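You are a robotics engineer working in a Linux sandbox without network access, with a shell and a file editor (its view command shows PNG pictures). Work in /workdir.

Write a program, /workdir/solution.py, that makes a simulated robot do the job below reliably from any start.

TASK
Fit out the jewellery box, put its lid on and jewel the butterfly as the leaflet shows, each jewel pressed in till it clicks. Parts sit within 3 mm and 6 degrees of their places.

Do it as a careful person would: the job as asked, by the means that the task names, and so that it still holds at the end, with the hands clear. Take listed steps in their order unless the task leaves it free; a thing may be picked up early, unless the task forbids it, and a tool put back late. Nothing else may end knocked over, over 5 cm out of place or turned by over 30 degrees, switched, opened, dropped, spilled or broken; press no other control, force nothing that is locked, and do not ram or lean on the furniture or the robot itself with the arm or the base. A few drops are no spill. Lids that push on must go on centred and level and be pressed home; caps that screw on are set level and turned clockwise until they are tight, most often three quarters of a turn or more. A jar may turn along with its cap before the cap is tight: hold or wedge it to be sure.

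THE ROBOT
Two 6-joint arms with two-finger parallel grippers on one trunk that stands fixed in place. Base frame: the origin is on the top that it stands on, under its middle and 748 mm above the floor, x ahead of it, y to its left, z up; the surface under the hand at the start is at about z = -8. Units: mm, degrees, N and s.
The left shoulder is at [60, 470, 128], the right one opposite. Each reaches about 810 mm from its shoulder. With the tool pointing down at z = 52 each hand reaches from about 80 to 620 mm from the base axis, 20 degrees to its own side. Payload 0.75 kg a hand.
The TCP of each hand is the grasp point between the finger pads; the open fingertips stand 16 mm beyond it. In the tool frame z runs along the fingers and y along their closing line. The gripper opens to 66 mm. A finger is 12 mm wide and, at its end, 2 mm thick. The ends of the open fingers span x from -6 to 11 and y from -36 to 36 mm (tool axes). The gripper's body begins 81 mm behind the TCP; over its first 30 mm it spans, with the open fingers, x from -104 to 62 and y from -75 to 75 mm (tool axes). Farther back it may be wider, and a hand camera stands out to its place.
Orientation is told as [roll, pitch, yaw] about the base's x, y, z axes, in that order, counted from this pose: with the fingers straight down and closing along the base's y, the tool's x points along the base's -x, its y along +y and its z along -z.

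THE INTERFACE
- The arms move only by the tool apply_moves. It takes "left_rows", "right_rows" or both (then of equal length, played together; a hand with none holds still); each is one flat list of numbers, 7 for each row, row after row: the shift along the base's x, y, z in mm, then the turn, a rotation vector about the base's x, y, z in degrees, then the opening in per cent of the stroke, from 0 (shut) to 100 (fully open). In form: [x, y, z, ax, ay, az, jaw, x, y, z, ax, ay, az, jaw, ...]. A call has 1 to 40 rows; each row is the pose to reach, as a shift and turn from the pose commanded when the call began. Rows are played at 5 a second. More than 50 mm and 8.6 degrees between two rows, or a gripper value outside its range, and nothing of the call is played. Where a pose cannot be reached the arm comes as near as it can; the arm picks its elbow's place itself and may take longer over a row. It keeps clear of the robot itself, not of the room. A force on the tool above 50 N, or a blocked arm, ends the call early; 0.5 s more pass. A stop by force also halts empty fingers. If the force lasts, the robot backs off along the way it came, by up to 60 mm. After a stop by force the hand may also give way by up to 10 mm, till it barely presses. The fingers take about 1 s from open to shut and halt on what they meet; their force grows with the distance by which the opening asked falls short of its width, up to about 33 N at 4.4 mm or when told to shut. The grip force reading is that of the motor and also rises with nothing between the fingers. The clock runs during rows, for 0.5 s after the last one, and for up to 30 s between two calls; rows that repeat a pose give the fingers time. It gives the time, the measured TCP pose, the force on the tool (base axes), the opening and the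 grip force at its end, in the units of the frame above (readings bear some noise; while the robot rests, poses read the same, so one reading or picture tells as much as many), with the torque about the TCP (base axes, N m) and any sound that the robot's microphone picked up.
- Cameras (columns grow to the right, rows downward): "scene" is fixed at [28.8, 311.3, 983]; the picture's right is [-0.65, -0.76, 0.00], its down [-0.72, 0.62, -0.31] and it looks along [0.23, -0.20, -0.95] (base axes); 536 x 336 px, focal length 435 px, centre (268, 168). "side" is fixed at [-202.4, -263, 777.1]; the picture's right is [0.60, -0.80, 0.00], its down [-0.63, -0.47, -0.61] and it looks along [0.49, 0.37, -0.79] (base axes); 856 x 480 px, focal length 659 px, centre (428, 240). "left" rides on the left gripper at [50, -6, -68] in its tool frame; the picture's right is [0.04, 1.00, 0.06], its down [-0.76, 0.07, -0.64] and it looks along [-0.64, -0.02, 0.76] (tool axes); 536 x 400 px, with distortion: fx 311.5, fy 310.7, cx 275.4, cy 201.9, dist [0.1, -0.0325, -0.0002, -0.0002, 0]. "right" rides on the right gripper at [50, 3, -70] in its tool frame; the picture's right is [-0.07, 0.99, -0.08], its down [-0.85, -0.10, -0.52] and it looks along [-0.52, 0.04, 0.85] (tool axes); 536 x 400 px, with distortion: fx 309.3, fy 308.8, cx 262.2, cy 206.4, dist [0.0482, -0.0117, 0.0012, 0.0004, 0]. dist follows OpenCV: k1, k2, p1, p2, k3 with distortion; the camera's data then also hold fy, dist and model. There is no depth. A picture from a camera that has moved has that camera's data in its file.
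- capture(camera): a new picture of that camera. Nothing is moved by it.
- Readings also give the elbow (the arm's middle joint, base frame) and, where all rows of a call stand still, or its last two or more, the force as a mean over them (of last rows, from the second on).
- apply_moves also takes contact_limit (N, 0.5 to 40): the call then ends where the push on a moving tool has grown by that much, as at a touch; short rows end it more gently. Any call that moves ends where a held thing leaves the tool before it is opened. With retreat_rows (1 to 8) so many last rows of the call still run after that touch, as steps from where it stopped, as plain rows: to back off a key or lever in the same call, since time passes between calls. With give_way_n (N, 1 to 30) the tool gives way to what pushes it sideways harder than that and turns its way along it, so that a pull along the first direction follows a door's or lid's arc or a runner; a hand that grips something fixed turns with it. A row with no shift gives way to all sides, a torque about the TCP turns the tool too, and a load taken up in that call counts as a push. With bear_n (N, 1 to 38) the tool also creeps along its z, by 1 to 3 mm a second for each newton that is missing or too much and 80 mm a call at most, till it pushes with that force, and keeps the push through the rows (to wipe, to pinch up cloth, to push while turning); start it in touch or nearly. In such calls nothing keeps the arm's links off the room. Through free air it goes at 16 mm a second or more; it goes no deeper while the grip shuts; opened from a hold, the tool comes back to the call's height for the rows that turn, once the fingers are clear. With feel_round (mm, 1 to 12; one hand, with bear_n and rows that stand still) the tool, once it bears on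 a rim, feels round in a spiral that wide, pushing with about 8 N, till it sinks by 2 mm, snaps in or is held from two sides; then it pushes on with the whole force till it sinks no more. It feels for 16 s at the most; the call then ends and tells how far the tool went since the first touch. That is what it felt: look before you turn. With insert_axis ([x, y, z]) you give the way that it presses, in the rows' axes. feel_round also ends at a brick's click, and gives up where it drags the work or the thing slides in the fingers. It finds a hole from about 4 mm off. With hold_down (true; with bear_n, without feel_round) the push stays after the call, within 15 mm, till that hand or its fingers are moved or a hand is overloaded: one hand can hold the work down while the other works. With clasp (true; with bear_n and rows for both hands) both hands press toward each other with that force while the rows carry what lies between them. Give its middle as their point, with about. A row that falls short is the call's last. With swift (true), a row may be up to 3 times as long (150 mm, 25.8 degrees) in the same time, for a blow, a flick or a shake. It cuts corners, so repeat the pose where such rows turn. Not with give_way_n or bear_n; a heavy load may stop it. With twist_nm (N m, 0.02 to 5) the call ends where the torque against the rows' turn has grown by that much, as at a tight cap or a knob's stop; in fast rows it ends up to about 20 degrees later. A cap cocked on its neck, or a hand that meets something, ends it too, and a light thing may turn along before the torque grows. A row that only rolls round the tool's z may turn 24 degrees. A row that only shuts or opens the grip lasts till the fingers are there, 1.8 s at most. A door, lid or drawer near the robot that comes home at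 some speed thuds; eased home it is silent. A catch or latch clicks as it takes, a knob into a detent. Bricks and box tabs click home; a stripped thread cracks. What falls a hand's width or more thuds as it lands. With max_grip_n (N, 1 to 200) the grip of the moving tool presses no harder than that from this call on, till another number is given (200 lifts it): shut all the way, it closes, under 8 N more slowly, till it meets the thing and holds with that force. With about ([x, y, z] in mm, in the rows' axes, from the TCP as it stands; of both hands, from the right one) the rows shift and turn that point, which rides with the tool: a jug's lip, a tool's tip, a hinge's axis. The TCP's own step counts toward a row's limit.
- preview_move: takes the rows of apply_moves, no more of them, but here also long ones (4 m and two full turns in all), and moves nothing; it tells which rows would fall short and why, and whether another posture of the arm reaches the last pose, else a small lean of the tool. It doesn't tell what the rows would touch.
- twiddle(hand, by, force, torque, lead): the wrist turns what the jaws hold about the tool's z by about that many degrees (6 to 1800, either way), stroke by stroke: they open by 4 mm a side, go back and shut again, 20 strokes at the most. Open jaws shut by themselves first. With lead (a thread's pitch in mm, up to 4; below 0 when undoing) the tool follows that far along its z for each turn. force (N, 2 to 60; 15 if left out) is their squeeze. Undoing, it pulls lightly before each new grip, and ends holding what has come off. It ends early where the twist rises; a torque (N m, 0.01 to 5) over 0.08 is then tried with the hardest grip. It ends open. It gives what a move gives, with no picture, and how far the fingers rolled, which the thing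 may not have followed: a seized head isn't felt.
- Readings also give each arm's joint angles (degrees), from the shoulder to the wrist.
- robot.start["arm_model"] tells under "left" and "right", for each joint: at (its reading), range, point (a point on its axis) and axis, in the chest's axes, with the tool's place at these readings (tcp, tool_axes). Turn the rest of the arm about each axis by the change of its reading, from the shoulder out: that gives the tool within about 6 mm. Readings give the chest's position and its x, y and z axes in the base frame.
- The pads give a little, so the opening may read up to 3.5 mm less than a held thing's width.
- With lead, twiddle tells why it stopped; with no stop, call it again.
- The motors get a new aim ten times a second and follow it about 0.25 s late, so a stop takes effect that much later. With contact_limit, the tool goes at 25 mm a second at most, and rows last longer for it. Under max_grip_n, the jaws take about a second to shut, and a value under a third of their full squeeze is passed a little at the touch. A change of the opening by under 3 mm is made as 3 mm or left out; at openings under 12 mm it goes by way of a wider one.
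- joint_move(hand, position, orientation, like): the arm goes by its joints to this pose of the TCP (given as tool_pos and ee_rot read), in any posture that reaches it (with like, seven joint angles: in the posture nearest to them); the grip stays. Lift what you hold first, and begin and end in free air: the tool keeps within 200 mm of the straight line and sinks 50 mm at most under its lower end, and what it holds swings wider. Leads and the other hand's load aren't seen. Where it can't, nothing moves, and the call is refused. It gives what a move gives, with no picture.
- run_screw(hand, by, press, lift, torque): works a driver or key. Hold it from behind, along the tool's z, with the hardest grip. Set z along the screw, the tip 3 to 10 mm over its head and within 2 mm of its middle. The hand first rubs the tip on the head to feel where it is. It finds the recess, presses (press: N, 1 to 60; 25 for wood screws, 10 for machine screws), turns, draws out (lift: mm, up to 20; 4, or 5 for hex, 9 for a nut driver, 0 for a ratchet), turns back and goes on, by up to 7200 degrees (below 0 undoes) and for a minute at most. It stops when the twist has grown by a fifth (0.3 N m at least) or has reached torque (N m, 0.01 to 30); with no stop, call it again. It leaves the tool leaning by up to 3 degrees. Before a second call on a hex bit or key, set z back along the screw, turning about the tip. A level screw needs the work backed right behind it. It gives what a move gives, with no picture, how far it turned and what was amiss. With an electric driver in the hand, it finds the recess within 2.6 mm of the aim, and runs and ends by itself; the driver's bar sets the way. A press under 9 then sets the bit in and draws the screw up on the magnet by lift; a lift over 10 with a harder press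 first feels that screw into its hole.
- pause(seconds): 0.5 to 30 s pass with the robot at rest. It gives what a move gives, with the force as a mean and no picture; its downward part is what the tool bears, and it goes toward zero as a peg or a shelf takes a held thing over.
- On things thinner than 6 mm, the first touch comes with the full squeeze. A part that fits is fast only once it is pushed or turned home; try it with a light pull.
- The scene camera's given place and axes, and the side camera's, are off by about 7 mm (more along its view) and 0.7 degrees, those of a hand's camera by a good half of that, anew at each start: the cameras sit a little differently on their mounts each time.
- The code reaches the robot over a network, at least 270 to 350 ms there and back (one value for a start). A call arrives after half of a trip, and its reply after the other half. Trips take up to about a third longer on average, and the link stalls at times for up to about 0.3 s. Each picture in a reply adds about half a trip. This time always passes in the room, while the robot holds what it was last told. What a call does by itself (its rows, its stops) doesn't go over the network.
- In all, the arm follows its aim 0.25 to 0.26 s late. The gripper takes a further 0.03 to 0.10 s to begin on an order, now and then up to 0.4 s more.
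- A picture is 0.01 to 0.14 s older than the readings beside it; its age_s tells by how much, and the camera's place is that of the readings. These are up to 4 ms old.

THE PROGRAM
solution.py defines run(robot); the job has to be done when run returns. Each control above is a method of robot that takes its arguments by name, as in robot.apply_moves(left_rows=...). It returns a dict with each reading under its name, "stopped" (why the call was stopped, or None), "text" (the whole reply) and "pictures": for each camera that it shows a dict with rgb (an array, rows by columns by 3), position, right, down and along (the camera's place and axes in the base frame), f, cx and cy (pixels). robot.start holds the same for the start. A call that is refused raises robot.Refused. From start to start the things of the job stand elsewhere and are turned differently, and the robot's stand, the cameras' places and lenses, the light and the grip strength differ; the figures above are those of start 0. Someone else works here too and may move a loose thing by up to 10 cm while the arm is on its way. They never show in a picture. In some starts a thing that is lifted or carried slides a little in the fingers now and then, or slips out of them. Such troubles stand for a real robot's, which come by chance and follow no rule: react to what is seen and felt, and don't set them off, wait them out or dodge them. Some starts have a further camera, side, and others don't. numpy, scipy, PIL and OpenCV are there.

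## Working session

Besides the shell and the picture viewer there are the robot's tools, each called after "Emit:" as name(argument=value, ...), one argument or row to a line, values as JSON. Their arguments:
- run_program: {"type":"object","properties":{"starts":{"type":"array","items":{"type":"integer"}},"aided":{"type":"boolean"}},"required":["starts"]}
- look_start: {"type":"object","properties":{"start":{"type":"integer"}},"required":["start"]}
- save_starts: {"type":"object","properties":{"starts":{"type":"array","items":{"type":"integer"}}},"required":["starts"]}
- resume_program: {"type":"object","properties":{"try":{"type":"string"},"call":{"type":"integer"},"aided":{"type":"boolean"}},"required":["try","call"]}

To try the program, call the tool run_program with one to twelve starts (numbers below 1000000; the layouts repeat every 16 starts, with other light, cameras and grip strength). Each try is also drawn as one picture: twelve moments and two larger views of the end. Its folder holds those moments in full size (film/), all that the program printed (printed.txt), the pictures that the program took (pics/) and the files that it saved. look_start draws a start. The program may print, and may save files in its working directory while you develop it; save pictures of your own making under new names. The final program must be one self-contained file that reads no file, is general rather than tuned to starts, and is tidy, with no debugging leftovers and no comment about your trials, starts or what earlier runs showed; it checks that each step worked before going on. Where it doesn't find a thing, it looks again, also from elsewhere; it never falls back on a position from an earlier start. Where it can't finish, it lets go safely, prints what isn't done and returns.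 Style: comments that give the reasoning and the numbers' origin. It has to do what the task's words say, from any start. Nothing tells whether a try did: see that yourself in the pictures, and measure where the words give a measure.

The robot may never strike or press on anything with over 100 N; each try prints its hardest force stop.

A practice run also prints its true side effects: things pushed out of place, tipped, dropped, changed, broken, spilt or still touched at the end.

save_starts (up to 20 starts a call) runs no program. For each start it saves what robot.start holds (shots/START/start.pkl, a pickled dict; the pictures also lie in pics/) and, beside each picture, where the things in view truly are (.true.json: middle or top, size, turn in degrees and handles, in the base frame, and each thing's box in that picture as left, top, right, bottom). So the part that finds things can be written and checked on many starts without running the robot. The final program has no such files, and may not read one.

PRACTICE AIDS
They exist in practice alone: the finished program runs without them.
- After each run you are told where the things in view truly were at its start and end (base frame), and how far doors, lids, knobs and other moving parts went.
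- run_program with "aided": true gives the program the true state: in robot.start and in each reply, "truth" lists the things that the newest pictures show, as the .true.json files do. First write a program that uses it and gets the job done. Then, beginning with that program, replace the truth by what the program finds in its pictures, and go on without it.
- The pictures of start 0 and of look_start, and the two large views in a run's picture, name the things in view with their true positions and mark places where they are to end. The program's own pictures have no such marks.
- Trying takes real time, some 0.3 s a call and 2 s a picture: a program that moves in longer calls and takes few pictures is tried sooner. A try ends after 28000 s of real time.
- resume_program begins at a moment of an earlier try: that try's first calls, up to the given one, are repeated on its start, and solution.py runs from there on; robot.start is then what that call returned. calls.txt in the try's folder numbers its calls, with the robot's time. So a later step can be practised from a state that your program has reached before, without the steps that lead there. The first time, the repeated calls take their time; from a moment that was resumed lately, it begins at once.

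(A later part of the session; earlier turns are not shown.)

```bash
cd /workdir && cat src/10_geometry.py src/20_arm.py
```

```text
import copy
import itertools
import re
from collections import namedtuple
from functools import partial

import cv2
import numpy as np
from scipy.interpolate import CubicSpline
from scipy.linalg import block_diag
from scipy.optimize import least_squares
from scipy.spatial.transform import Rotation

# ---------------------------------------------------------------------------------------------
# Geometry. Lengths are in mm and angles in degrees; a pose is a 4 x 4 matrix.
# ---------------------------------------------------------------------------------------------

X, Y, Z = np.eye(3)


def unit(v):
    v = np.asarray(v, float)
    return v / np.maximum(np.linalg.norm(v, axis=-1, keepdims=True), 1e-9)


def norm(v):
    return np.linalg.norm(v, axis=-1)


def blend(a, b, share):
    return a + (b - a) * share


def wrap(angle, period=360.0):
    return (angle + period / 2) % period - period / 2


def rot_y(angle):
    c, s = np.cos(np.radians(angle)), np.sin(np.radians(angle))
    return np.array([[c, 0, s], [0, 1, 0], [-s, 0, c]])


def rot_z(angle):
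    c, s = np.cos(np.radians(angle)), np.sin(np.radians(angle))
    return np.array([[c, -s, 0], [s, c, 0], [0, 0, 1]])


def rot(vector):
    return cv2.Rodrigues(np.radians(np.asarray(vector, float)))[0]


def rot_vector(R):
    return Rotation.from_matrix(R).as_rotvec(degrees=True)


def pose(position=(0, 0, 0), R=np.eye(3)):
    T = np.eye(4)
    T[:3, :3], T[:3, 3] = R, position
    return T


def inverse(T):
    return pose(-T[:3, :3].T @ T[:3, 3], T[:3, :3].T)


def apply(T, points):
    return np.asarray(points, float) @ T[:3, :3].T + T[:3, 3]


def shifted(T, shift):
    return pose(T[:3, 3] + shift, T[:3, :3])


def twist_pose(twist):
    """The pose for a shift and a rotation vector, six numbers."""
    return pose(twist[:3], rot(twist[3:]))


def pose_twist(T):
    return np.r_[T[:3, 3], rot_vector(T[:3, :3])]


def heading(vector):
    return np.degrees(np.arctan2(vector[1], vector[0]))


def angle_between(a, b):
    return np.degrees(np.arccos(np.clip(unit(a) @ unit(b), -1, 1)))


def grid(xs, ys, zs=(0,)):
    return np.array(list(itertools.product(xs, ys, zs)), float)


def bounds(points, margin=0.0):
    return np.array([points.min(0) - margin, points.max(0) + margin])


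def ring(radius, count, z=0.0):
    a = np.arange(count) * 2 * np.pi / count
    return np.c_[radius * np.cos(a), radius * np.sin(a), np.full(count, z)]


def helix(top, bottom, radius):
    """Points that circle on their way down: a turn for every 4 mm, in eight steps."""
    heights = np.arange(top, bottom, -0.5)
    return np.resize(ring(radius, 8), (len(heights), 3)) + np.outer(heights, Z)


def tilt(T):
    return angle_between(T[:3, 2], Z)


def level(T):
    """The pose, set upright by the shortest turn."""
    return pose(T[:3, 3], rot(unit(np.cross(T[:3, 2] + 1e-6 * X, Z)) * tilt(T)) @ T[:3, :3])

# ---------------------------------------------------------------------------------------------
# The arms.
# ---------------------------------------------------------------------------------------------

class Trouble(Exception):
    """A step went wrong. Whoever catches this looks again and starts the step afresh."""


FINGERS_DOWN = np.diag([-1.0, 1.0, -1.0])
STROKE = 66.0
JOINTS = [0, 1, 3, 4, 5, 6]              # the third of the seven joint readings is a dummy
ELBOW_BEND = 11.23                       # the upper arm leans forward by this at zero (from arm_model)
# From stepping each joint to and fro: its stiffness in N m per degree, and how far friction holds it off its
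# command when it bears no load. The arm sags as if this weight (N) hung on its fingertips.
STIFFNESS = np.array([1.5, 3.2, 3.8, 1.5, 1.5, 0.2])
PLAY = np.array([0.15, 0.1, 0.15, 0.15, 0.27, 0.15])
WEIGHT = 7.0
NEAREST = 170.0                          # any nearer to its own shoulder, the hand would meet the arm's base
TIP = np.array([2.0, 0.0, 16.0])         # between the very ends of the fingers (tool frame)
# The gripper's rails, the bracket on one side of them and the camera on the other.
HAND_POINTS = np.vstack([grid((-35, 35), (-75, -35, 0, 35, 75), (-70,)), grid((-104, -70), (-30, 30), (-81, -140)),
                         grid((40, 70), (-20, 20), (-55,))])


class Arm:
    """One arm: its kinematics, its errors, and moves that make up for its friction."""

    def __init__(self, robot, name):
        self.robot, self.name = robot, name
        model = robot.start["arm_model"][name]
        points = np.array(model["point"])
        self.side = np.sign(model["axis"][0][2])                 # the left arm is the mirror image
        self.shoulder = points[1] + robot.start["chest position"]
        self.upper, self.fore = norm(points[3] - points[1]), norm(points[5] - points[3])
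        self.hand = norm(model["tcp"] - points[5])
        self.limits = (np.array(model["range"])[JOINTS] + (2, -2)).T
        self.errors = np.zeros(18)       # zero errors of the joints, twist of the shoulder, twist of the hand
        self.learnt = np.zeros((2, 6))   # further lag of each joint going up and going down
        self.opening = STROKE
        self.load = self.grasp = self.hold = None    # the part in the fingers, and its pose in the tool's frame
        self.hold_seen = self.clicked = False
        self.read(robot.start)
        self.aim, self.aim_known = self.command(self.q, 0), False
        self.mount = inverse(self.chain(self.q)[0]) @ View(robot.start["pictures"][name]).pose

    def chain(self, q):
        """The tool's pose as the motors tell it, with a point on each joint's axis and that axis."""
        waist = rot_z(self.side * q[0])
        elbow = self.shoulder + (waist @ rot_y(q[1] + ELBOW_BEND))[:, 2] * self.upper
        fore = waist @ rot_y(q[1] + q[2]) @ rot_z(self.side * q[3])
        wrist = elbow + fore[:, 2] * self.fore
        tool = fore @ rot_y(q[4]) @ rot_z(self.side * q[5])
        axes = [self.side * Z, waist[:, 1], waist[:, 1], self.side * fore[:, 2], fore[:, 1], self.side * tool[:, 2]]
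        return pose(wrist + tool[:, 2] * self.hand, tool), [self.shoulder] * 2 + [elbow] + [wrist] * 3, axes

    def unchain(self, T, least_bend=0.0):
        """The joints for such a pose, elbow up and wrist bent down. Out of reach, it comes as near as it can."""
        wrist = T[:3, 3] - T[:3, 2] * self.hand - self.shoulder
        cosine = np.clip((wrist @ wrist - self.upper ** 2 - self.fore ** 2) / (2 * self.upper * self.fore), -1, 1)
        bend = max(np.arccos(cosine), np.radians(least_bend))
        lean = np.arctan2(norm(wrist[:2]), wrist[2]) - np.arctan2(self.fore * np.sin(bend),
                                                                 self.upper + self.fore * cosine)
        M = (rot_z(heading(wrist)) @ rot_y(np.degrees(lean + bend))).T @ T[:3, :3]
        return np.array([self.side * heading(wrist), np.degrees(lean) - ELBOW_BEND, np.degrees(bend) + ELBOW_BEND,
                         self.side * heading(M[:, 2]), angle_between(M[:, 2], Z),
                         self.side * heading((-M[2, 0], M[2, 1]))])

    def tool(self, q=None, errors=None):
        """Where the fingers truly are at these joint readings."""
        errors = self.errors if errors is None else errors
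        T = shifted(self.chain((self.q if q is None else q) + errors[:6])[0], -self.shoulder)
        return shifted(twist_pose(errors[6:12]) @ T @ twist_pose(errors[12:]), self.shoulder)

    def joints_for(self, T, near=None):
        """The readings at which the fingers truly have this pose; if asked, near to others and within the limits."""
        zeros, base, hand = self.errors.reshape(3, 6)
        T = inverse(twist_pose(base)) @ shifted(T, -self.shoulder) @ inverse(twist_pose(hand))
        q = self.unchain(shifted(T, self.shoulder), least_bend=12) - zeros
        return q if near is None else (near + wrap(q - near)).clip(*self.limits)

    def margin(self, T):
        """By how many degrees this pose is clear of the joints' limits; below zero it is out of reach."""
        q = self.joints_for(T)
        clear = np.minimum(q - self.limits[0], self.limits[1] - q)
        own_base = (norm((T[:3, 3] - self.shoulder)[:2]) - NEAREST) / 3
        # The last joint needs some range to spare for corrections. A nearly straight elbow or wrist makes small
        # moves of the tool into large ones of the joints.
        return min(clear.min(), clear[5] - 6, q[2] - ELBOW_BEND - 22, q[4] - 20, own_base)

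    def read(self, reply):
        turn = Rotation.from_euler("xyz", reply[self.name + "_ee_rot"], degrees=True).as_matrix()
        self.q = self.unchain(pose(reply[self.name + "_tool_pos"], turn @ FINGERS_DOWN))
        self.gap = reply[self.name + "_finger_gap"]
        self.push = reply[self.name + "_wrist_force"][2]
        self.reply = reply

    def lowest(self, T):
        """The height of the lowest point of the hand, and of what it holds, at this pose."""
        held = [apply(self.hold, self.load.hull)] if self.load else []
        return apply(T, np.vstack([TIP, HAND_POINTS] + held))[:, 2].min()

    def rehome(self, T):
        """Go to a pose in free air by an absolute command, so that the commanded pose is known."""
        self.aim = self.command(self.joints_for(T, self.q), 0).clip(*self.limits)
        T = self.chain(self.aim)[0]
        turn = Rotation.from_matrix(T[:3, :3] @ FINGERS_DOWN).as_euler("xyz", degrees=True)
        self.read(self.robot.joint_move(hand=self.name, position=T[:3, 3].tolist(), orientation=turn.tolist(),
                                        like=np.insert(self.aim, 2, 0).tolist()))
        self.aim_known = True

    def play(self, aims, **options):
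        """Command these joint angles one after the other, a row each (more where a step is too long)."""
        steps, ahead = [self.aim], list(np.clip(aims, *self.limits))[::-1]
        while ahead:
            twist = pose_twist(inverse(self.chain(steps[-1])[0]) @ self.chain(ahead[-1])[0])
            if norm(twist[:3]) > 48 or norm(twist[3:]) > 8.3:
                ahead.append((steps[-1] + ahead[-1]) / 2)
            else:
                steps.append(ahead.pop())
        for first in range(1, len(steps), 40):
            start, rows = self.chain(self.aim)[0], []
            for aim in steps[first:first + 40]:
                T = self.chain(aim)[0]
                rows += [*(T - start)[:3, 3], *rot_vector(T[:3, :3] @ start[:3, :3].T), 100 * self.opening / STROKE]
            reply = self.robot.apply_moves(**{self.name + "_rows": [float(v) for v in rows]}, **options)
            self.read(reply)
            self.aim = aim
            for sound in re.findall("snap|click|pop", "".join(re.findall("heard.*", reply["text"]))):
                self.clicked = sound != "pop"
            if reply["stopped"] or "out of reach" in reply["text"]:
                self.aim, self.aim_known = self.q, False
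                raise Trouble(f"the {self.name} arm fell short: {reply['stopped'] or 'out of reach'}")

    def command(self, q, way):
        """What to command for the joints to come to these angles, each going its way (+1, -1, or 0 if unknown)."""
        sag = self.yielding(-WEIGHT * Z, q)
        return q - sag + way * (PLAY + 0.6 * np.abs(sag)) - np.abs(way) * np.where(way > 0, *self.learnt)

    def follow(self, path, learn=True):
        """Lead the joints along a path. In free air, what each then falls short by is made up for next time."""
        anchor, way, aims = self.q, np.zeros(6), [self.aim]
        for q in path:
            going = (np.abs(q - anchor) > 0.1) | ((q - anchor) * way > 0)
            way, anchor = np.where(going, np.sign(q - anchor), way), np.where(going, q, anchor)
            aims.append(np.where(going, self.command(q, way), aims[-1]))
        self.play(aims[1:] + aims[-1:])
        if learn:
            self.learnt += 0.35 * np.clip(self.q - path[-1], -0.4, 0.4) * [way > 0, way < 0]
            self.learnt = self.learnt.clip(-0.6, 0.6)

    def swing(self, up, over, T):
        """A long move by way of two high poses, slowing at the end. Shoulder and elbow flatten the others' arc."""
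        def reaches(q):
            tool, points, _ = self.chain(q)
            return ([tool[:3, 3], points[-1]] - self.shoulder) @ rot_z(self.side * q[0]) @ X

        path, goal = [self.q], self.joints_for(T).clip(*self.limits)
        for last in (self.joints_for(up, self.q), self.joints_for(over, goal), goal):
            first = path[-1]
            start, end = self.tool(first), self.tool(last)
            count = round(max(norm((end - start)[:3, 3]) / 38, norm(last - first) / 9) + 0.45)
            for share in np.arange(1, count) / count:
                q, straight = blend(first, last, share), blend(start, end, share)[:3, 3] - self.shoulder
                # Neither fingers nor wrist come nearer to the arm's base than they are at the ends.
                wanted = np.minimum(reaches(first), reaches(last)).clip((norm(straight[:2]), 0))
                for _ in range(2):
                    shift = rot_z(self.side * q[0]) @ X * (wanted - reaches(q)).max()
                    shift[2] = blend(self.lowest(start), self.lowest(end), share) - self.lowest(self.tool(q))
                    _, shoulder, elbow, *_ = self.unchain(shifted(self.chain(q)[0], shift), least_bend=12) - q
                    q = q + (0, shoulder, elbow, 0, -(shoulder + elbow) * np.cos(np.radians(q[3])), 0)
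                path.append(q.clip(*self.limits))
            path += [last] * (count > 0)
        if len(path) > 1:
            self.follow(path[1:-1] + [blend(*path[-2:], 0.75), path[-1]])

    def glide(self, *poses, step=12.0, learn=True):
        """Straight moves of up to so many mm a row. They end slowly, since the joints overshoot a quick stop."""
        path, left = [], 0.0
        for start, end in list(zip((self.tool(), *poses), poses))[::-1]:
            twist = pose_twist(inverse(start) @ end)
            length = rest = max(norm(twist[:3]), 2 * norm(twist[3:]), 0.1)
            while rest > 0:
                path.append(self.joints_for(start @ twist_pose(twist * rest / length), self.q))
                stride = min(step, 1.4 + 0.3 * left)
                rest, left = rest - stride, left + stride
        self.follow(path[::-1], learn)

    def settle(self, T, within=0.7):
        """Get onto a pose. Tiny steps only make the joints stick and slip, so each try is a new, steady run-up."""
        goal = self.joints_for(T, self.q)
        for _ in range(6):
            miss = apply(T, TIP) - apply(self.tool(), TIP)
            twisted = abs(pose_twist(inverse(self.tool()) @ T)[5]) > 0.7 * within
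            if norm(miss * (1, 1, 0.4)) < within and not twisted:
                return
            aside = abs(np.cross(unit(T[:3, 3] - self.shoulder), miss)[2]) > 0.6 * within
            run_up = self.joints_for(shifted(T, Z * 7), goal) - goal + np.array([0.8, 0, 0, -1.4, 0, 0]) * aside
            run_up[5] += 1.4 * (aside or twisted)
            self.follow([goal + run_up * share for share in (0.6, 1, 1, 0.8, 0.6, 0.4, 0.2, 0)])

    def over(self, T):
        """How high the tool is over a pose."""
        return self.tool()[2, 3] - T[2, 3]

    def lower(self, T, least=-4.0):
        """Go down toward a pose, 3 mm at a time, till the tool trails as if something bore it with 4 N."""
        height, give = self.over(T), self.over(self.tool(self.q + self.yielding(-4 * Z, self.q)))
        while least < self.over(T) < height + give:
            height = min(height, self.over(T)) - 3
            self.glide(shifted(T, Z * height), step=2, learn=False)

    def bear(self, force):
        """Push straight down with about this force (N), by leading each joint by as much as it gives under it."""
        aim = self.command(self.q, 0) + self.yielding(-Z * force, self.q)
        self.play([(self.aim + aim) / 2, aim, aim])

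    def jaws(self, opening, **options):
        self.opening = min(opening, STROKE)
        self.play([self.aim] * 2, **options)

    def yielding(self, force, q):
        """How far the joints give way to a force on the fingertips."""
        T, points, axes = self.chain(q + self.errors[:6])
        return np.cross(axes, apply(T, TIP) - points) @ force / 1000 / STIFFNESS

    def look(self):
        view = View(self.robot.capture(camera=self.name)["pictures"][self.name])
        view.arm, view.q, view.gap = self, self.q, self.gap
        self.register(view)
        if self.load:
            self.load.pose = self.tool() @ self.hold
        return view

    def register(self, view):
        """Give a picture of this hand its true pose, and blank the fingers out."""
        view.pose = self.tool(view.q) @ self.mount
        view.free[:] = 1
        # Behind the outline a finger swells into its carriage, which fills the picture's corner.
        outline = np.vstack([(24, 90, -38), (22, 40, -38), FINGER, (-32, 8, -64), (-32, 150, -64)]) + Y * view.gap / 2
        for points in (outline, outline * MIRROR_Y):
            chain = line_edges(points, spacing=1.0, closed=True)[0]
            pixels = view.pixels(apply(inverse(self.mount), chain)).round().astype(np.int32)
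            cv2.fillPoly(view.free, [pixels], 0)
            cv2.polylines(view.free, [pixels], True, 0, 5)

    def fit_mount(self, views):
        """Find the camera's true place on the hand from the fingers' outline; it errs most along its view."""
        targets = [(view, lambda eye, gap=view.gap: finger_edges(gap),
                    lambda twist: inverse(self.mount @ twist_pose(twist))) for view in views]
        for view in views:
            view.free[:] = 1
        spread = np.diag([3, 3, 6, 0.3, 0.3, 0.3]) ** 2
        best = max((fit_edges(targets, spread, (32, 16, 8, 4, 2), np.r_[start, 0, 0, 0])
                    for start in grid((-3, 3), (0,), (-10, 0, 10))), key=lambda fit: fit.found)
        if best.share < 0.6:
            raise Trouble(f"the {self.name} camera does not see its fingers")
        self.mount = self.mount @ twist_pose(best.values)
        for view in views:
            self.register(view)
```

```bash
cd /workdir && cat src/30_view.py src/40_shapes.py
```

```text
# ---------------------------------------------------------------------------------------------
# Pictures, and fitting the edges of a known shape to them.
# ---------------------------------------------------------------------------------------------

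# Kinds of edge, and the mix of red, green and blue that shows each.
ANY, BRIGHTER, REDDER, PINK, PURPLE, BLUE, TEAL = range(7)
CONTRASTS = np.array([[0, 0, 0], [0.33, 0.33, 0.33], [0.9, -0.7, 0],
                      [0.89, -1.34, 0.45], [0.5, -1.37, 0.87], [-0.64, -0.13, 0.77], [-1, 1, 0]], np.float32)
# The stones' hues as the cameras see them: log(red / green) + i log(blue / green).
HUES = {PINK: 0.54 + 0.24j, PURPLE: 0.35 + 0.55j, BLUE: -0.27 + 0.34j, TEAL: -0.68 + 0j}


class View:
    """A picture with its lens, and the best guess of where the camera was."""

    def __init__(self, picture):
        self.rgb = np.asarray(picture["rgb"], np.float32)
        self.focal = np.array([picture["f"], picture.get("fy", picture["f"])])
        # The given centre counts from the picture's corner, OpenCV from the first pixel's middle.
        self.centre = np.array([picture["cx"], picture["cy"]]) - 0.5
        self.dist = np.array(picture.get("dist", np.zeros(5)), float)
        axes = np.array([picture["right"], picture["down"], picture["along"]]).T
        self.pose = pose(picture["position"], Rotation.from_matrix(axes).as_matrix())
        self.free = np.ones(self.rgb.shape[:2], np.uint8)      # 0 where the hand hides the room

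    def pixels(self, points):
        """Where points of the camera's frame appear; those far out of sight land off the picture."""
        depth = np.maximum(points[..., 2], 1.0)
        x, y = points[..., 0] / depth, points[..., 1] / depth
        k1, k2, p1, p2 = self.dist[:4]
        r2 = np.minimum(x * x + y * y, 2.0)
        bend = 1 + k1 * r2 + k2 * r2 * r2 + 2 * np.clip(p1 * y + p2 * x, -0.05, 0.05)
        return np.stack([x * bend + p2 * r2, y * bend + p1 * r2], -1) * self.focal + self.centre

    def trace(self, T, points, directions):
        """The pixels of edge points of a shape at this pose in the camera's frame, and the normals to their left."""
        pixels = self.pixels(apply(T, points))
        return pixels, unit(self.pixels(apply(T, points + 0.1 * directions)) - pixels)[:, ::-1] * [1, -1]

    def project(self, points):
        return self.pixels(apply(inverse(self.pose), points))

    def shows(self, pixels):
        return sample(self.free, pixels, cv2.INTER_NEAREST) > 0

    def without(self, things):
        """The same view with these things blanked out."""
        view = copy.copy(self)
        view.free = self.free.copy()
        for thing in things:
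            outline = cv2.convexHull(self.project(apply(thing.pose, thing.hull)).clip(-9999, 9999).astype(np.int32))
            cv2.fillConvexPoly(view.free, outline, 0)
            cv2.polylines(view.free, [outline], True, 0, 3)
        return view


def sample(image, pixels, how=cv2.INTER_LINEAR):
    """The image's values at an array of pixel positions; 0 outside it."""
    where = np.asarray(pixels, np.float32)
    shape = where.shape[:-1] + image.shape[2:]
    if where.size == 0:
        return np.zeros(shape, image.dtype)
    where = np.clip(where, -99, 9999).reshape(len(where) if where.ndim > 2 else 1, -1, 2)
    return cv2.remap(image, where, None, how).reshape(shape)


def tint(rgb, colour):
    """From 0 to 1, how well pixels have a jewel's colour; for ANY, the grey of its metal."""
    light = np.log(rgb + 20)
    hue = light[..., 0] - light[..., 1] + 1j * (light[..., 2] - light[..., 1])
    if colour == ANY:
        return np.clip(1.2 - np.abs(hue - 0.02 - 0.05j) / 0.22, 0, 1)
    return np.clip((hue / HUES[colour]).real - 1.3 * np.abs((hue / HUES[colour]).imag), 0, 1)


def clear_step(rgb, kind):
    """How large a step has to be to count as clear: dark wood shows only faint ones, and hues go by ratios."""
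    return np.where(kind >= PINK, (rgb + 20) / 8, np.sqrt(rgb.mean(-1, keepdims=True) + 20))


def slopes(rgb, seen, kind, blur):
    """A map of the steps: vectors of a length up to 1, across each. Where it may go either way, angles count twice."""
    rgb = cv2.GaussianBlur(rgb, (0, 0), 0.8)
    slope = cv2.Sobel(rgb, -1, 1, 0, scale=0.25) + 1j * cv2.Sobel(rgb, -1, 0, 1, scale=0.25)
    slope /= clear_step(rgb, kind)
    slope = (slope ** 2).mean(2) if kind == ANY else slope @ CONTRASTS[kind]
    slope *= cv2.erode(seen.astype(np.uint8), np.ones((7, 7))) / (np.abs(slope) + 0.7)
    return cv2.GaussianBlur(np.dstack([slope.real, slope.imag]).astype(np.float32), (0, 0), blur)


def wanted_slopes(normals, signs):
    """What that map has to show at edges with these normals."""
    way = normals @ [1, 1j]
    way = np.where(signs == ANY, way ** 2, way * np.sign(signs))
    return np.c_[way.real, way.imag].astype(np.float32)


def edge_candidates(view, pixels, normals, signs, reach):
    """The steps in colour along each normal: (offsets in pixels, strengths from 0 to 1).

    A sign tells what has to rise along the normal (or, with a minus, to fall).
    """
    offsets = np.arange(-reach - 1.5, reach + 1.6, 0.5)
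    line = pixels[:, None] + offsets[:, None] * normals[:, None]
    beside = normals[:, None, ::-1] * [1, -1]
    profile = sum(sample(view.rgb, line + k * beside, cv2.INTER_CUBIC) for k in (-1, 0, 1)) / 3
    step = profile[:, 3:] - profile[:, :-3]
    step /= clear_step(cv2.blur(profile, (15, 1))[:, 1:-2].clip(0), np.abs(signs)[:, None, None])
    size = np.einsum("nkc,nc->nk", step, CONTRASTS[np.abs(signs)] * np.sign(signs)[:, None])
    size = np.where(signs[:, None] == ANY, norm(step) / np.sqrt(3), size)
    seen = view.shows(line)
    before, here, after = size[:, :-2], size[:, 1:-1], size[:, 2:]
    peak = (here > before) & (here >= after) & (here > 0.25) & seen[:, :-5] & seen[:, 5:]
    fine = 0.25 * (before - after) / np.minimum(before - 2 * here + after, -1e-6)
    strength = np.where(peak, here ** 2 / (here ** 2 + 1.0), 0)
    best = np.argsort(-strength, axis=1)[:, :5]
    return (np.take_along_axis(offsets[2:-3] + 0.25 + fine * peak, best, 1),
            np.take_along_axis(strength, best, 1))


class Fit:
    """What fit_edges found: the values, and the number and the share of edges seen."""

    def __init__(self, values, found, sought):
        self.values, self.found = values, found
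        self.share = found / max(sought, 1)


def fit_edges(targets, covariance, reaches, start=None):
    """Adjust some values till the edges of shapes fall on steps in the pictures.

    A target is (view, edges, place): place(values) is the shape's pose in the camera's frame, and
    edges(eye) gives the points, directions and signs of the edges that an eye at that point of the
    shape's frame sees. The values are expected near zero, with that covariance. Every point is drawn
    to all steps near it, softly; the reach (pixels) and the softness shrink from round to round.
    """
    prior = np.linalg.inv(covariance)
    count = len(prior)
    values = np.zeros(count) if start is None else np.array(start, float)
    for reach in reaches:
        rows, offsets, strengths = [], [], []
        for view, edges, place in targets:
            T = place(values)
            points, directions, signs = edges(inverse(T)[:3, 3])
            pixels, normals = view.trace(T, points, directions)
            keep = view.shows(pixels - 2 * normals) & view.shows(pixels + 2 * normals)
            if keep.sum() < 3:
                continue
            points, pixels, normals = points[keep], pixels[keep], normals[keep]
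            moves = [view.pixels(apply(place(values + 0.01 * e), points)) - pixels for e in np.eye(count)]
            rows.append(np.einsum("kni,ni->nk", np.array(moves), normals) / 0.01)
            offset, strength = edge_candidates(view, pixels, normals, signs[keep], reach)
            offsets.append(offset)
            strengths.append(strength)
        if not rows:
            return Fit(values, 0, 0)
        rows, offsets, strengths = np.vstack(rows), np.vstack(offsets), np.vstack(strengths)
        change = np.zeros(count)
        for softness in np.geomspace(reach / 2, reach / 4, 8):
            miss = offsets - (rows @ change)[:, None]
            pull = strengths * np.exp(-0.5 * (miss / softness) ** 2)
            pull /= pull.sum(1, keepdims=True) + 0.3
            # Neighbouring points err together, so each counts as if it were a pixel or more off.
            pull /= max(softness, 1.0) ** 2
            information = rows.T @ (rows * pull.sum(1, keepdims=True))
            change = np.linalg.solve(information + prior, rows.T @ (pull * offsets).sum(1) - prior @ values)
        values = values + change
    hits = (np.abs(offsets - (rows @ change)[:, None]) < 1.0) & (strengths > 0.1)
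    return Fit(values, hits.any(1).sum(), len(rows))


def line_edges(corners, sign=ANY, spacing=4.0, closed=False):
    """Edge points along a chain of corners. The sign tells what is more on the left of the way, as it is seen."""
    corners = np.array(corners, float)
    sides = np.diff(np.vstack([corners, corners[:closed]]), axis=0)
    ends = np.round(np.cumsum(norm(sides)) / spacing).astype(int)
    counts = np.diff(ends, prepend=0)
    side = np.repeat(np.arange(len(sides)), counts)
    shares = 1 - (ends[side] - np.arange(len(side)) - 0.5) / counts[side]
    return corners[side] + sides[side] * shares[:, None], unit(sides)[side], np.full(len(side), sign)


def rectangle_edges(half_x, half_y, z, sign=ANY, spacing=4.0):
    corners = [(half_x, half_y, z), (-half_x, half_y, z), (-half_x, -half_y, z), (half_x, -half_y, z)]
    return line_edges(corners, sign, spacing, closed=True)


def circle_edges(centre, radius, count, sign=ANY):
    spokes = ring(1, count)
    return np.asarray(centre) + radius * spokes, np.cross(Z, spokes), np.full(count, sign)


def join(*edges):
    return tuple(np.concatenate(part) for part in zip(*edges))


def select(edges, keep):
    return tuple(part[keep] for part in edges)


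def unhidden(edges, eye, blocks):
    """Those edge points that no block (lowest corner, highest corner) hides from the eye."""
    points = edges[0]
    ray = eye - points + 1e-9
    keep = np.ones(len(points), bool)
    for low, high in blocks:
        a, b = (np.add(low, 0.1) - points) / ray, (np.add(high, -0.1) - points) / ray
        keep &= np.minimum(a, b).max(1).clip(0) > np.maximum(a, b).min(1)
    return select(edges, keep)


class Outline:
    """The outline of a convex body, given by points on it, as an eye sees it."""

    def __init__(self, points, eye):
        right = unit(np.cross(Z + 1e-4 * X, eye))
        self.eye, self.axes = eye, np.c_[right, np.cross(unit(eye), right), -unit(eye)]
        self.corners = points[cv2.convexHull(self.flat(points).astype(np.float32), returnPoints=False)[:, 0]]

    def flat(self, points):
        seen = (points - self.eye) @ self.axes
        return seen[:, :2] / seen[:, 2:] * norm(self.eye)

    def edges(self, sign, spacing):
        return line_edges(self.corners, sign, spacing, closed=True)

    def covers(self, edges):
        corners = self.flat(self.corners)
        inward = unit(np.roll(corners, -1, 0) - corners)[:, ::-1] * [-1, 1]
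        return (self.flat(edges[0]) @ inward.T - (corners * inward).sum(1) > -0.01).all(1)


def level_grid(middle, cell, count):
    steps = (np.arange(count) - (count - 1) / 2) * cell
    return np.stack(np.broadcast_arrays(steps[:, None], steps, 0), -1) + middle


def top_down(view, places):
    """The picture as it lies on a grid of places, and which of them are seen."""
    pixels = view.project(places)
    return sample(view.rgb, pixels), view.shows(pixels)


def spots(flat, places, colour, largest):
    """(strength, place) of the lone spots of a colour, up to a width, that top-down pictures agree on."""
    def disc(width):
        return cv2.getStructuringElement(cv2.MORPH_ELLIPSE, (int(width / cell) | 1,) * 2)

    cell, total = places[1, 0, 0] - places[0, 0, 0], 0
    for rgb, seen in flat:
        # Closing fills in glints and grooves, the small opening wipes out lines, the large one is the background.
        tinted = cv2.morphologyEx(np.float32(tint(rgb, colour) * seen), cv2.MORPH_CLOSE, disc(6))
        behind = cv2.dilate(cv2.erode(np.where(seen, tinted, 1), disc(largest)) * seen, disc(largest))
        total = total + (cv2.morphologyEx(tinted, cv2.MORPH_OPEN, disc(10 if colour == ANY else 2)) - behind).clip(0)
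    mean = cv2.GaussianBlur(np.float32(total / (sum(seen for _, seen in flat) + 0.5)), (0, 0), largest / 8 / cell)
    peaks = np.argwhere((mean == cv2.dilate(mean, disc(0.8 * largest))) & (mean > 0.06))
    around = sample(mean, peaks[:, None, ::-1] + ring(0.62 * largest / cell, 24)[:, :2])
    return [(mean[i, j] - np.sort(rim)[-2], places[i, j]) for (i, j), rim in zip(peaks, around)]


def scan(views, edges, middle, radius, yaws, cell, count=3):
    """The best few level poses of a shape around a point, by how well its level edges meet steps.

    Gives (score, pose) pairs. The shape's origin stays at the point's height.
    """
    points, directions, signs = select(edges, np.abs(edges[1][:, 2]) < 0.01)
    half, rim = int(radius / cell), int(norm(points[:, :2]).max() / cell) + 2
    size, width = 2 * (half + rim) + 1, 2 * half + 1
    fields = {}
    for z, kind in set(zip(points[:, 2], np.abs(signs))):
        flat = [top_down(view, level_grid(middle + Z * z, cell / 2, 2 * size)) for view in views]
        field = sum(slopes(rgb, seen, kind, 1.2) for rgb, seen in flat) / (sum(seen for _, seen in flat) + 1)[..., None]
        fields[z, kind] = cv2.split(cv2.resize(field.astype(np.float32), (size, size), interpolation=cv2.INTER_AREA))
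    scores = np.zeros((len(yaws), width, width), np.float32)
    for score, yaw in zip(scores, yaws):
        corners = (points @ rot_z(yaw).T / cell).round().astype(int) + rim
        wanted = wanted_slopes((directions @ rot_z(yaw + 90).T)[:, [1, 0]], signs)
        for (i, j, _), z, sign, weights in zip(corners, points[:, 2], signs, wanted):
            for weight, field in zip(weights, fields[z, abs(sign)]):
                score += weight * field[i:i + width, j:j + width]
    scores /= len(points)
    found = []
    for _ in range(count):
        k, i, j = np.unravel_index(scores.argmax(), scores.shape)
        found.append((scores[k, i, j], pose(np.add(middle, ((i - half) * cell, (j - half) * cell, 0)), rot_z(yaws[k]))))
        scores[max(k - 3, 0):k + 4, max(i - 3, 0):i + 4, max(j - 3, 0):j + 4] = -1
    return found


def match(views, edges, turns, places, blur):
    """For a small shape that may lie any way up: each turn at its best place, the best first."""
    middle, scores = places.mean(0), np.zeros((len(turns), len(places)))
    for view in views:
        fields, shifts = {}, (view.project(places) - view.project(middle))[:, None]
        for score, R in zip(scores, turns):
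            T = inverse(view.pose) @ pose(middle, R)
            points, directions, signs = edges(inverse(T)[:3, 3])
            pixels, normals = view.trace(T, points, directions)
            wanted = wanted_slopes(normals, signs)
            for kind in set(np.abs(signs)):
                if kind not in fields:
                    fields[kind] = slopes(view.rgb, view.free, kind, blur * view.focal[0] / norm(T[:3, 3]))
                these = np.abs(signs) == kind
                score += np.einsum("pek,ek->p", sample(fields[kind], pixels[these] + shifts), wanted[these])
            score -= 0.1 * view.shows(pixels).sum()            # or else the turn with the most edges wins
    return [pose(places[scores[k].argmax()], turns[k]) for k in np.argsort(-scores.max(1))]


def fit_pose(views, edges, T, spread, reaches, starts=((0, 0, 0),), axes=np.eye(4)):
    """Refine a shape's pose. Spread: how far it may be off along and about these axes (a pose in its own frame).

    The arm bends a little with its posture, so the pictures before the last may each be off by a millimetre.
    """
    def place(k, values):
        slip = values[6 + 2 * k:][:2] if k < len(views) - 1 else (0, 0)
        return shifted(seen[k] @ twist_pose(values[:6]) @ back, (*slip, 0))

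    seen, back = [inverse(view.pose) @ T @ axes for view in views], inverse(axes)
    targets = [(view, edges, partial(place, k)) for k, view in enumerate(views)]
    covariance = np.diag(np.r_[spread, np.ones(2 * len(views) - 2)] ** 2)
    fit = max((fit_edges(targets, covariance, reaches, np.r_[start, np.zeros(len(covariance) - len(start))])
               for start in starts), key=lambda fit: fit.found)
    # Going by way of a twist keeps rounding errors from piling up over many fits.
    fit.pose = twist_pose(pose_twist(T @ axes @ twist_pose(fit.values[:6]) @ back))
    return fit

# ---------------------------------------------------------------------------------------------
# The kit. Its sizes are measured from rectified hand-camera pictures of the parts.
# ---------------------------------------------------------------------------------------------

# Box: origin under its middle, x along it, the clasp toward -y. Pairs of ribs form 5 mm slots.
BOX_X, BOX_Y, BOX_TOP, WALL, FLOOR, SLOT_X = 90.0, 65.0, 50.0, 9.0, 10.0, 28.7
INNER_X, INNER_Y = BOX_X - WALL, BOX_Y - WALL
BOX_BLOCKS = [((-BOX_X, -BOX_Y, 0), (BOX_X, -INNER_Y, BOX_TOP)), ((-BOX_X, INNER_Y, 0), (BOX_X, BOX_Y, BOX_TOP)),
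              ((-BOX_X, -BOX_Y, 0), (-INNER_X, BOX_Y, BOX_TOP)), ((INNER_X, -BOX_Y, 0), (BOX_X, BOX_Y, BOX_TOP)),
              ((-BOX_X, -BOX_Y, 0), (BOX_X, BOX_Y, FLOOR))]

# Lid: origin in the middle of the wings' face, the head toward +y. The body is its handle.
LID_HOLES = np.array([(side * x, y, 0) for x, y in ((30, 20), (26, -16), (58, 10), (62, 38), (50, -34))
                      for side in (1, -1)], float)
HOLE_RADIUS = 3.55
LID_FACE, LID_ON_BOX = 16.5, 60.5        # the face's height when the lid lies on the table, and on the box
HANDLE_BLOCK = ((-9, -36, 0), (9, 30, 23))
# A right wing: a point inside it, and the outline's distance from there at every 10 degrees.
WINGS = [((46, 26), [36.7, 38.3, 40.7, 44.0, 47.2, 45.6, 40.0, 35.3, 31.9, 29.5, 27.7, 26.5,
                     25.8, 25.5, 25.9, 26.9, 28.4, 30.4, 33.0, 36.0, 38.2, 41.5, 40.6, 35.8,
                     31.2, 28.9, 27.8, 27.6, 28.4, 30.1, 32.8, 35.0, 36.0, 35.7, 35.5, 35.9]),
         ((39, -27), [31.9, 30.7, 29.7, 28.1, 26.5, 24.8, 23.6, 23.1, 23.1, 23.7, 25.0, 27.2,
                      31.7, 36.1, 37.7, 33.4, 30.8, 29.4, 26.7, 24.5, 22.7, 21.7, 21.1, 21.2,
                      21.7, 22.9, 24.5, 26.5, 29.0, 31.6, 34.6, 36.4, 36.4, 35.9, 35.1, 33.6])]

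# Board on which the parts come: origin under its middle; it has loose holes for the jewels' pegs.
BOARD_X, BOARD_Y, BOARD_TOP = 102.0, 92.0, 11.0
BOARD_HOLES = grid((-84, -42, 0, 42, 84), (-72, -30), (BOARD_TOP,))

# Outline of the +y finger as its camera sees it (tool frame, jaws shut): back, tip, inner edge.
FINGER = np.array([(17.8, 25.5, -37.8), (7.0, 1.5, 16.1), (6.9, 0.1, 16.1), (-2.9, 0, 15.85), (-24.7, 6.1, -44.1)])
MIRROR_X, MIRROR_Y = np.array([-1, 1, 1]), np.array([1, -1, 1])


def with_mirror_image(edges, mirror):
    return join(edges, (edges[0] * mirror, -edges[1] * mirror, edges[2]))


def finger_edges(gap):
    return with_mirror_image(line_edges(FINGER + Y * gap / 2, -BRIGHTER, 1.5), MIRROR_Y)


def box_edges(eye):
    # The box's edges are rounded off, so they show a little inside its true size. The rim is seen against the
    # box's own darker side where that shows, else against the mat.
    points, directions, _ = rectangle_edges(BOX_X - 0.15, BOX_Y - 0.15, BOX_TOP)
    outward = np.cross(directions, Z)
    side_shows = ((eye - points) * outward).sum(1) > 0
    edges = [(points - 0.4 * outward * side_shows[:, None], directions, np.where(side_shows, BRIGHTER, REDDER)),
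             rectangle_edges(INNER_X + 0.2, INNER_Y + 0.2, BOX_TOP),
             rectangle_edges(INNER_X + 0.2, INNER_Y + 0.2, FLOOR + 0.3, BRIGHTER),
             rectangle_edges(BOX_X - 0.4, BOX_Y - 0.4, 1.8, REDDER, 8)]
    edges += [line_edges([corner, corner + Z * BOX_TOP])
              for corner in grid((-1, 1), (-1, 1)) * (BOX_X - 0.4, BOX_Y - 0.4, 0)]
    return unhidden(join(*edges), eye, [(np.add(low, 0.6), np.add(high, -0.6)) for low, high in BOX_BLOCKS])


def wing_edges():
    edges = []
    for middle, radii in WINGS:
        outline = CubicSpline(np.arange(37) * 10, radii + radii[:1], bc_type="periodic")
        points = ring(1, 72) * outline(np.arange(72) * 5)[:, None] + (*middle, 0)
        directions = unit(np.roll(points, -1, 0) - np.roll(points, 1, 0))
        # Close to the body the wings run into each other and have no outline.
        keep = (points[:, 0] > 13) & ((np.abs(points[:, 1]) > 5) | (points[:, 0] > 44))
        edges.append(select((points, directions, np.full(72, BRIGHTER)), keep))
    return with_mirror_image(join(*edges), MIRROR_X)


BUTTERFLY = join(wing_edges(), *[circle_edges(hole, HOLE_RADIUS, 12, -BRIGHTER) for hole in LID_HOLES])


def lid_edges(eye):
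    return unhidden(BUTTERFLY, eye, [HANDLE_BLOCK])


def board_edges(eye):
    return join(rectangle_edges(BOARD_X, BOARD_Y, BOARD_TOP),
                *[circle_edges(hole, HOLE_RADIUS, 12, -BRIGHTER) for hole in BOARD_HOLES])


# The loose parts have their origins in their middles.
DIVIDER_HALF, DIVIDER_TOP = 2.0, 14.0
PAD_HALVES = np.array([22.5, 25.0, 15.5])
PAD_BLOCK = grid((-22.5, 22.5), (-24.5, 24.5), (-15.5, 4.5))
BALL = np.vstack([ring(np.cos(a), 16, np.sin(a)) for a in np.radians([0, 22, 45, 68, 90])])
PAD_ROLLS = [np.vstack([BALL * 5.8 + corner for corner in grid((-16.5, 16.5), (y - 2.6, y + 2.6), (8.5,))])
             for y in (-16.7, 0, 16.7)]
# A jewel's origin is in the middle of its metal bezel; the peg is under that and the coloured crown on top.
BEZEL, PEG_RADIUS, PEG_END = 4.5, 3.0, 10.5
SMALL, LARGE = 9.0, 12.0


def divider_edges(half):
    """The light top face of a divider; that of the long one is parted by its notches."""
    notches = np.add.outer((-SLOT_X, SLOT_X), (-3.8, 3.8)).ravel() if half > 70 else []
    edges = []
    for a, b in np.reshape([-half, *notches, half], (-1, 2)):
        corners = np.array([(a, -1, 1), (b, -1, 1), (b, 1, 1), (a, 1, 1), (a, -1, 1)]) * (1, DIVIDER_HALF, DIVIDER_TOP)
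        # Only the short ends tell where it is along its length, so their points lie closer.
        edges += [line_edges(corners[k:k + 2], BRIGHTER, 0.7 if k % 2 else 4) for k in range(4)]
    return join(*edges)


def pad_edges(eye, in_cell=False):
    """The pad's purple outline, and its rolls, which are lighter than their grooves and than the gaps in its cell."""
    block = Outline(PAD_BLOCK, eye)
    rolls = [Outline(points, eye) for points in sorted(PAD_ROLLS, key=lambda points: norm(points.mean(0) - eye))]
    rim = block.edges(PURPLE, 2.5)
    edges = [] if in_cell else [select(rim, ~np.any([roll.covers(rim) for roll in rolls], 0))]
    for k, roll in enumerate(rolls):
        rim = roll.edges(PURPLE, 2.5)
        inner = np.any([other.covers(rim) for other in [block] + rolls[k + 1:]], 0) | in_cell
        rim[2][inner] = BRIGHTER
        hidden = [nearer.covers(rim) for nearer in rolls[:k]] + [inner & (eye[2] < 0.3 * norm(eye))]
        edges.append(select(rim, ~np.any(hidden, 0)))
    return join(*edges)


def jewel_edges(radius, colour, eye):
    stone, foot = radius - 1.1, 0.96 * radius
    crown = Outline(np.vstack([ring(stone, 32, BEZEL), ring(0.8 * stone, 16, BEZEL + 0.32 * radius),
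                               ring(0.42 * stone, 8, BEZEL + 0.44 * radius)]), eye)
    bezel = Outline(np.vstack([ring(radius, 32, BEZEL), ring(foot, 32, -BEZEL)]), eye)
    peg = Outline(np.vstack([ring(PEG_RADIUS, 16, -BEZEL), ring(PEG_RADIUS, 16, 1.4 - PEG_END),
                             ring(PEG_RADIUS - 1, 8, 0.4 - PEG_END)]), eye)
    top, middle, bottom = crown.edges(colour, 1.2), bezel.edges(ANY, 2.2), peg.edges(ANY, 1.8)
    if eye[2] > BEZEL:
        # Close to the bright rim, the bezel's own faint outline would be taken for it.
        by_rim = Outline(ring(radius + 1.5, 16, BEZEL), eye).covers(middle)
        return join(top, select(middle, ~by_rim), select(bottom, ~bezel.covers(bottom)))
    girdle = circle_edges(Z * BEZEL, radius, 48, colour)
    back = line_edges(ring(foot, 32, -BEZEL)[::-1], ANY, 1.4, closed=True)
    return join(select(top, ~bezel.covers(top)), select(girdle, crown.covers(girdle) & (girdle[0] @ (eye * [1, 1, 0]) > 0)),
                select(middle, np.abs(middle[0][:, 2]) < BEZEL - 0.1), select(back, ~peg.covers(back)), bottom)
```

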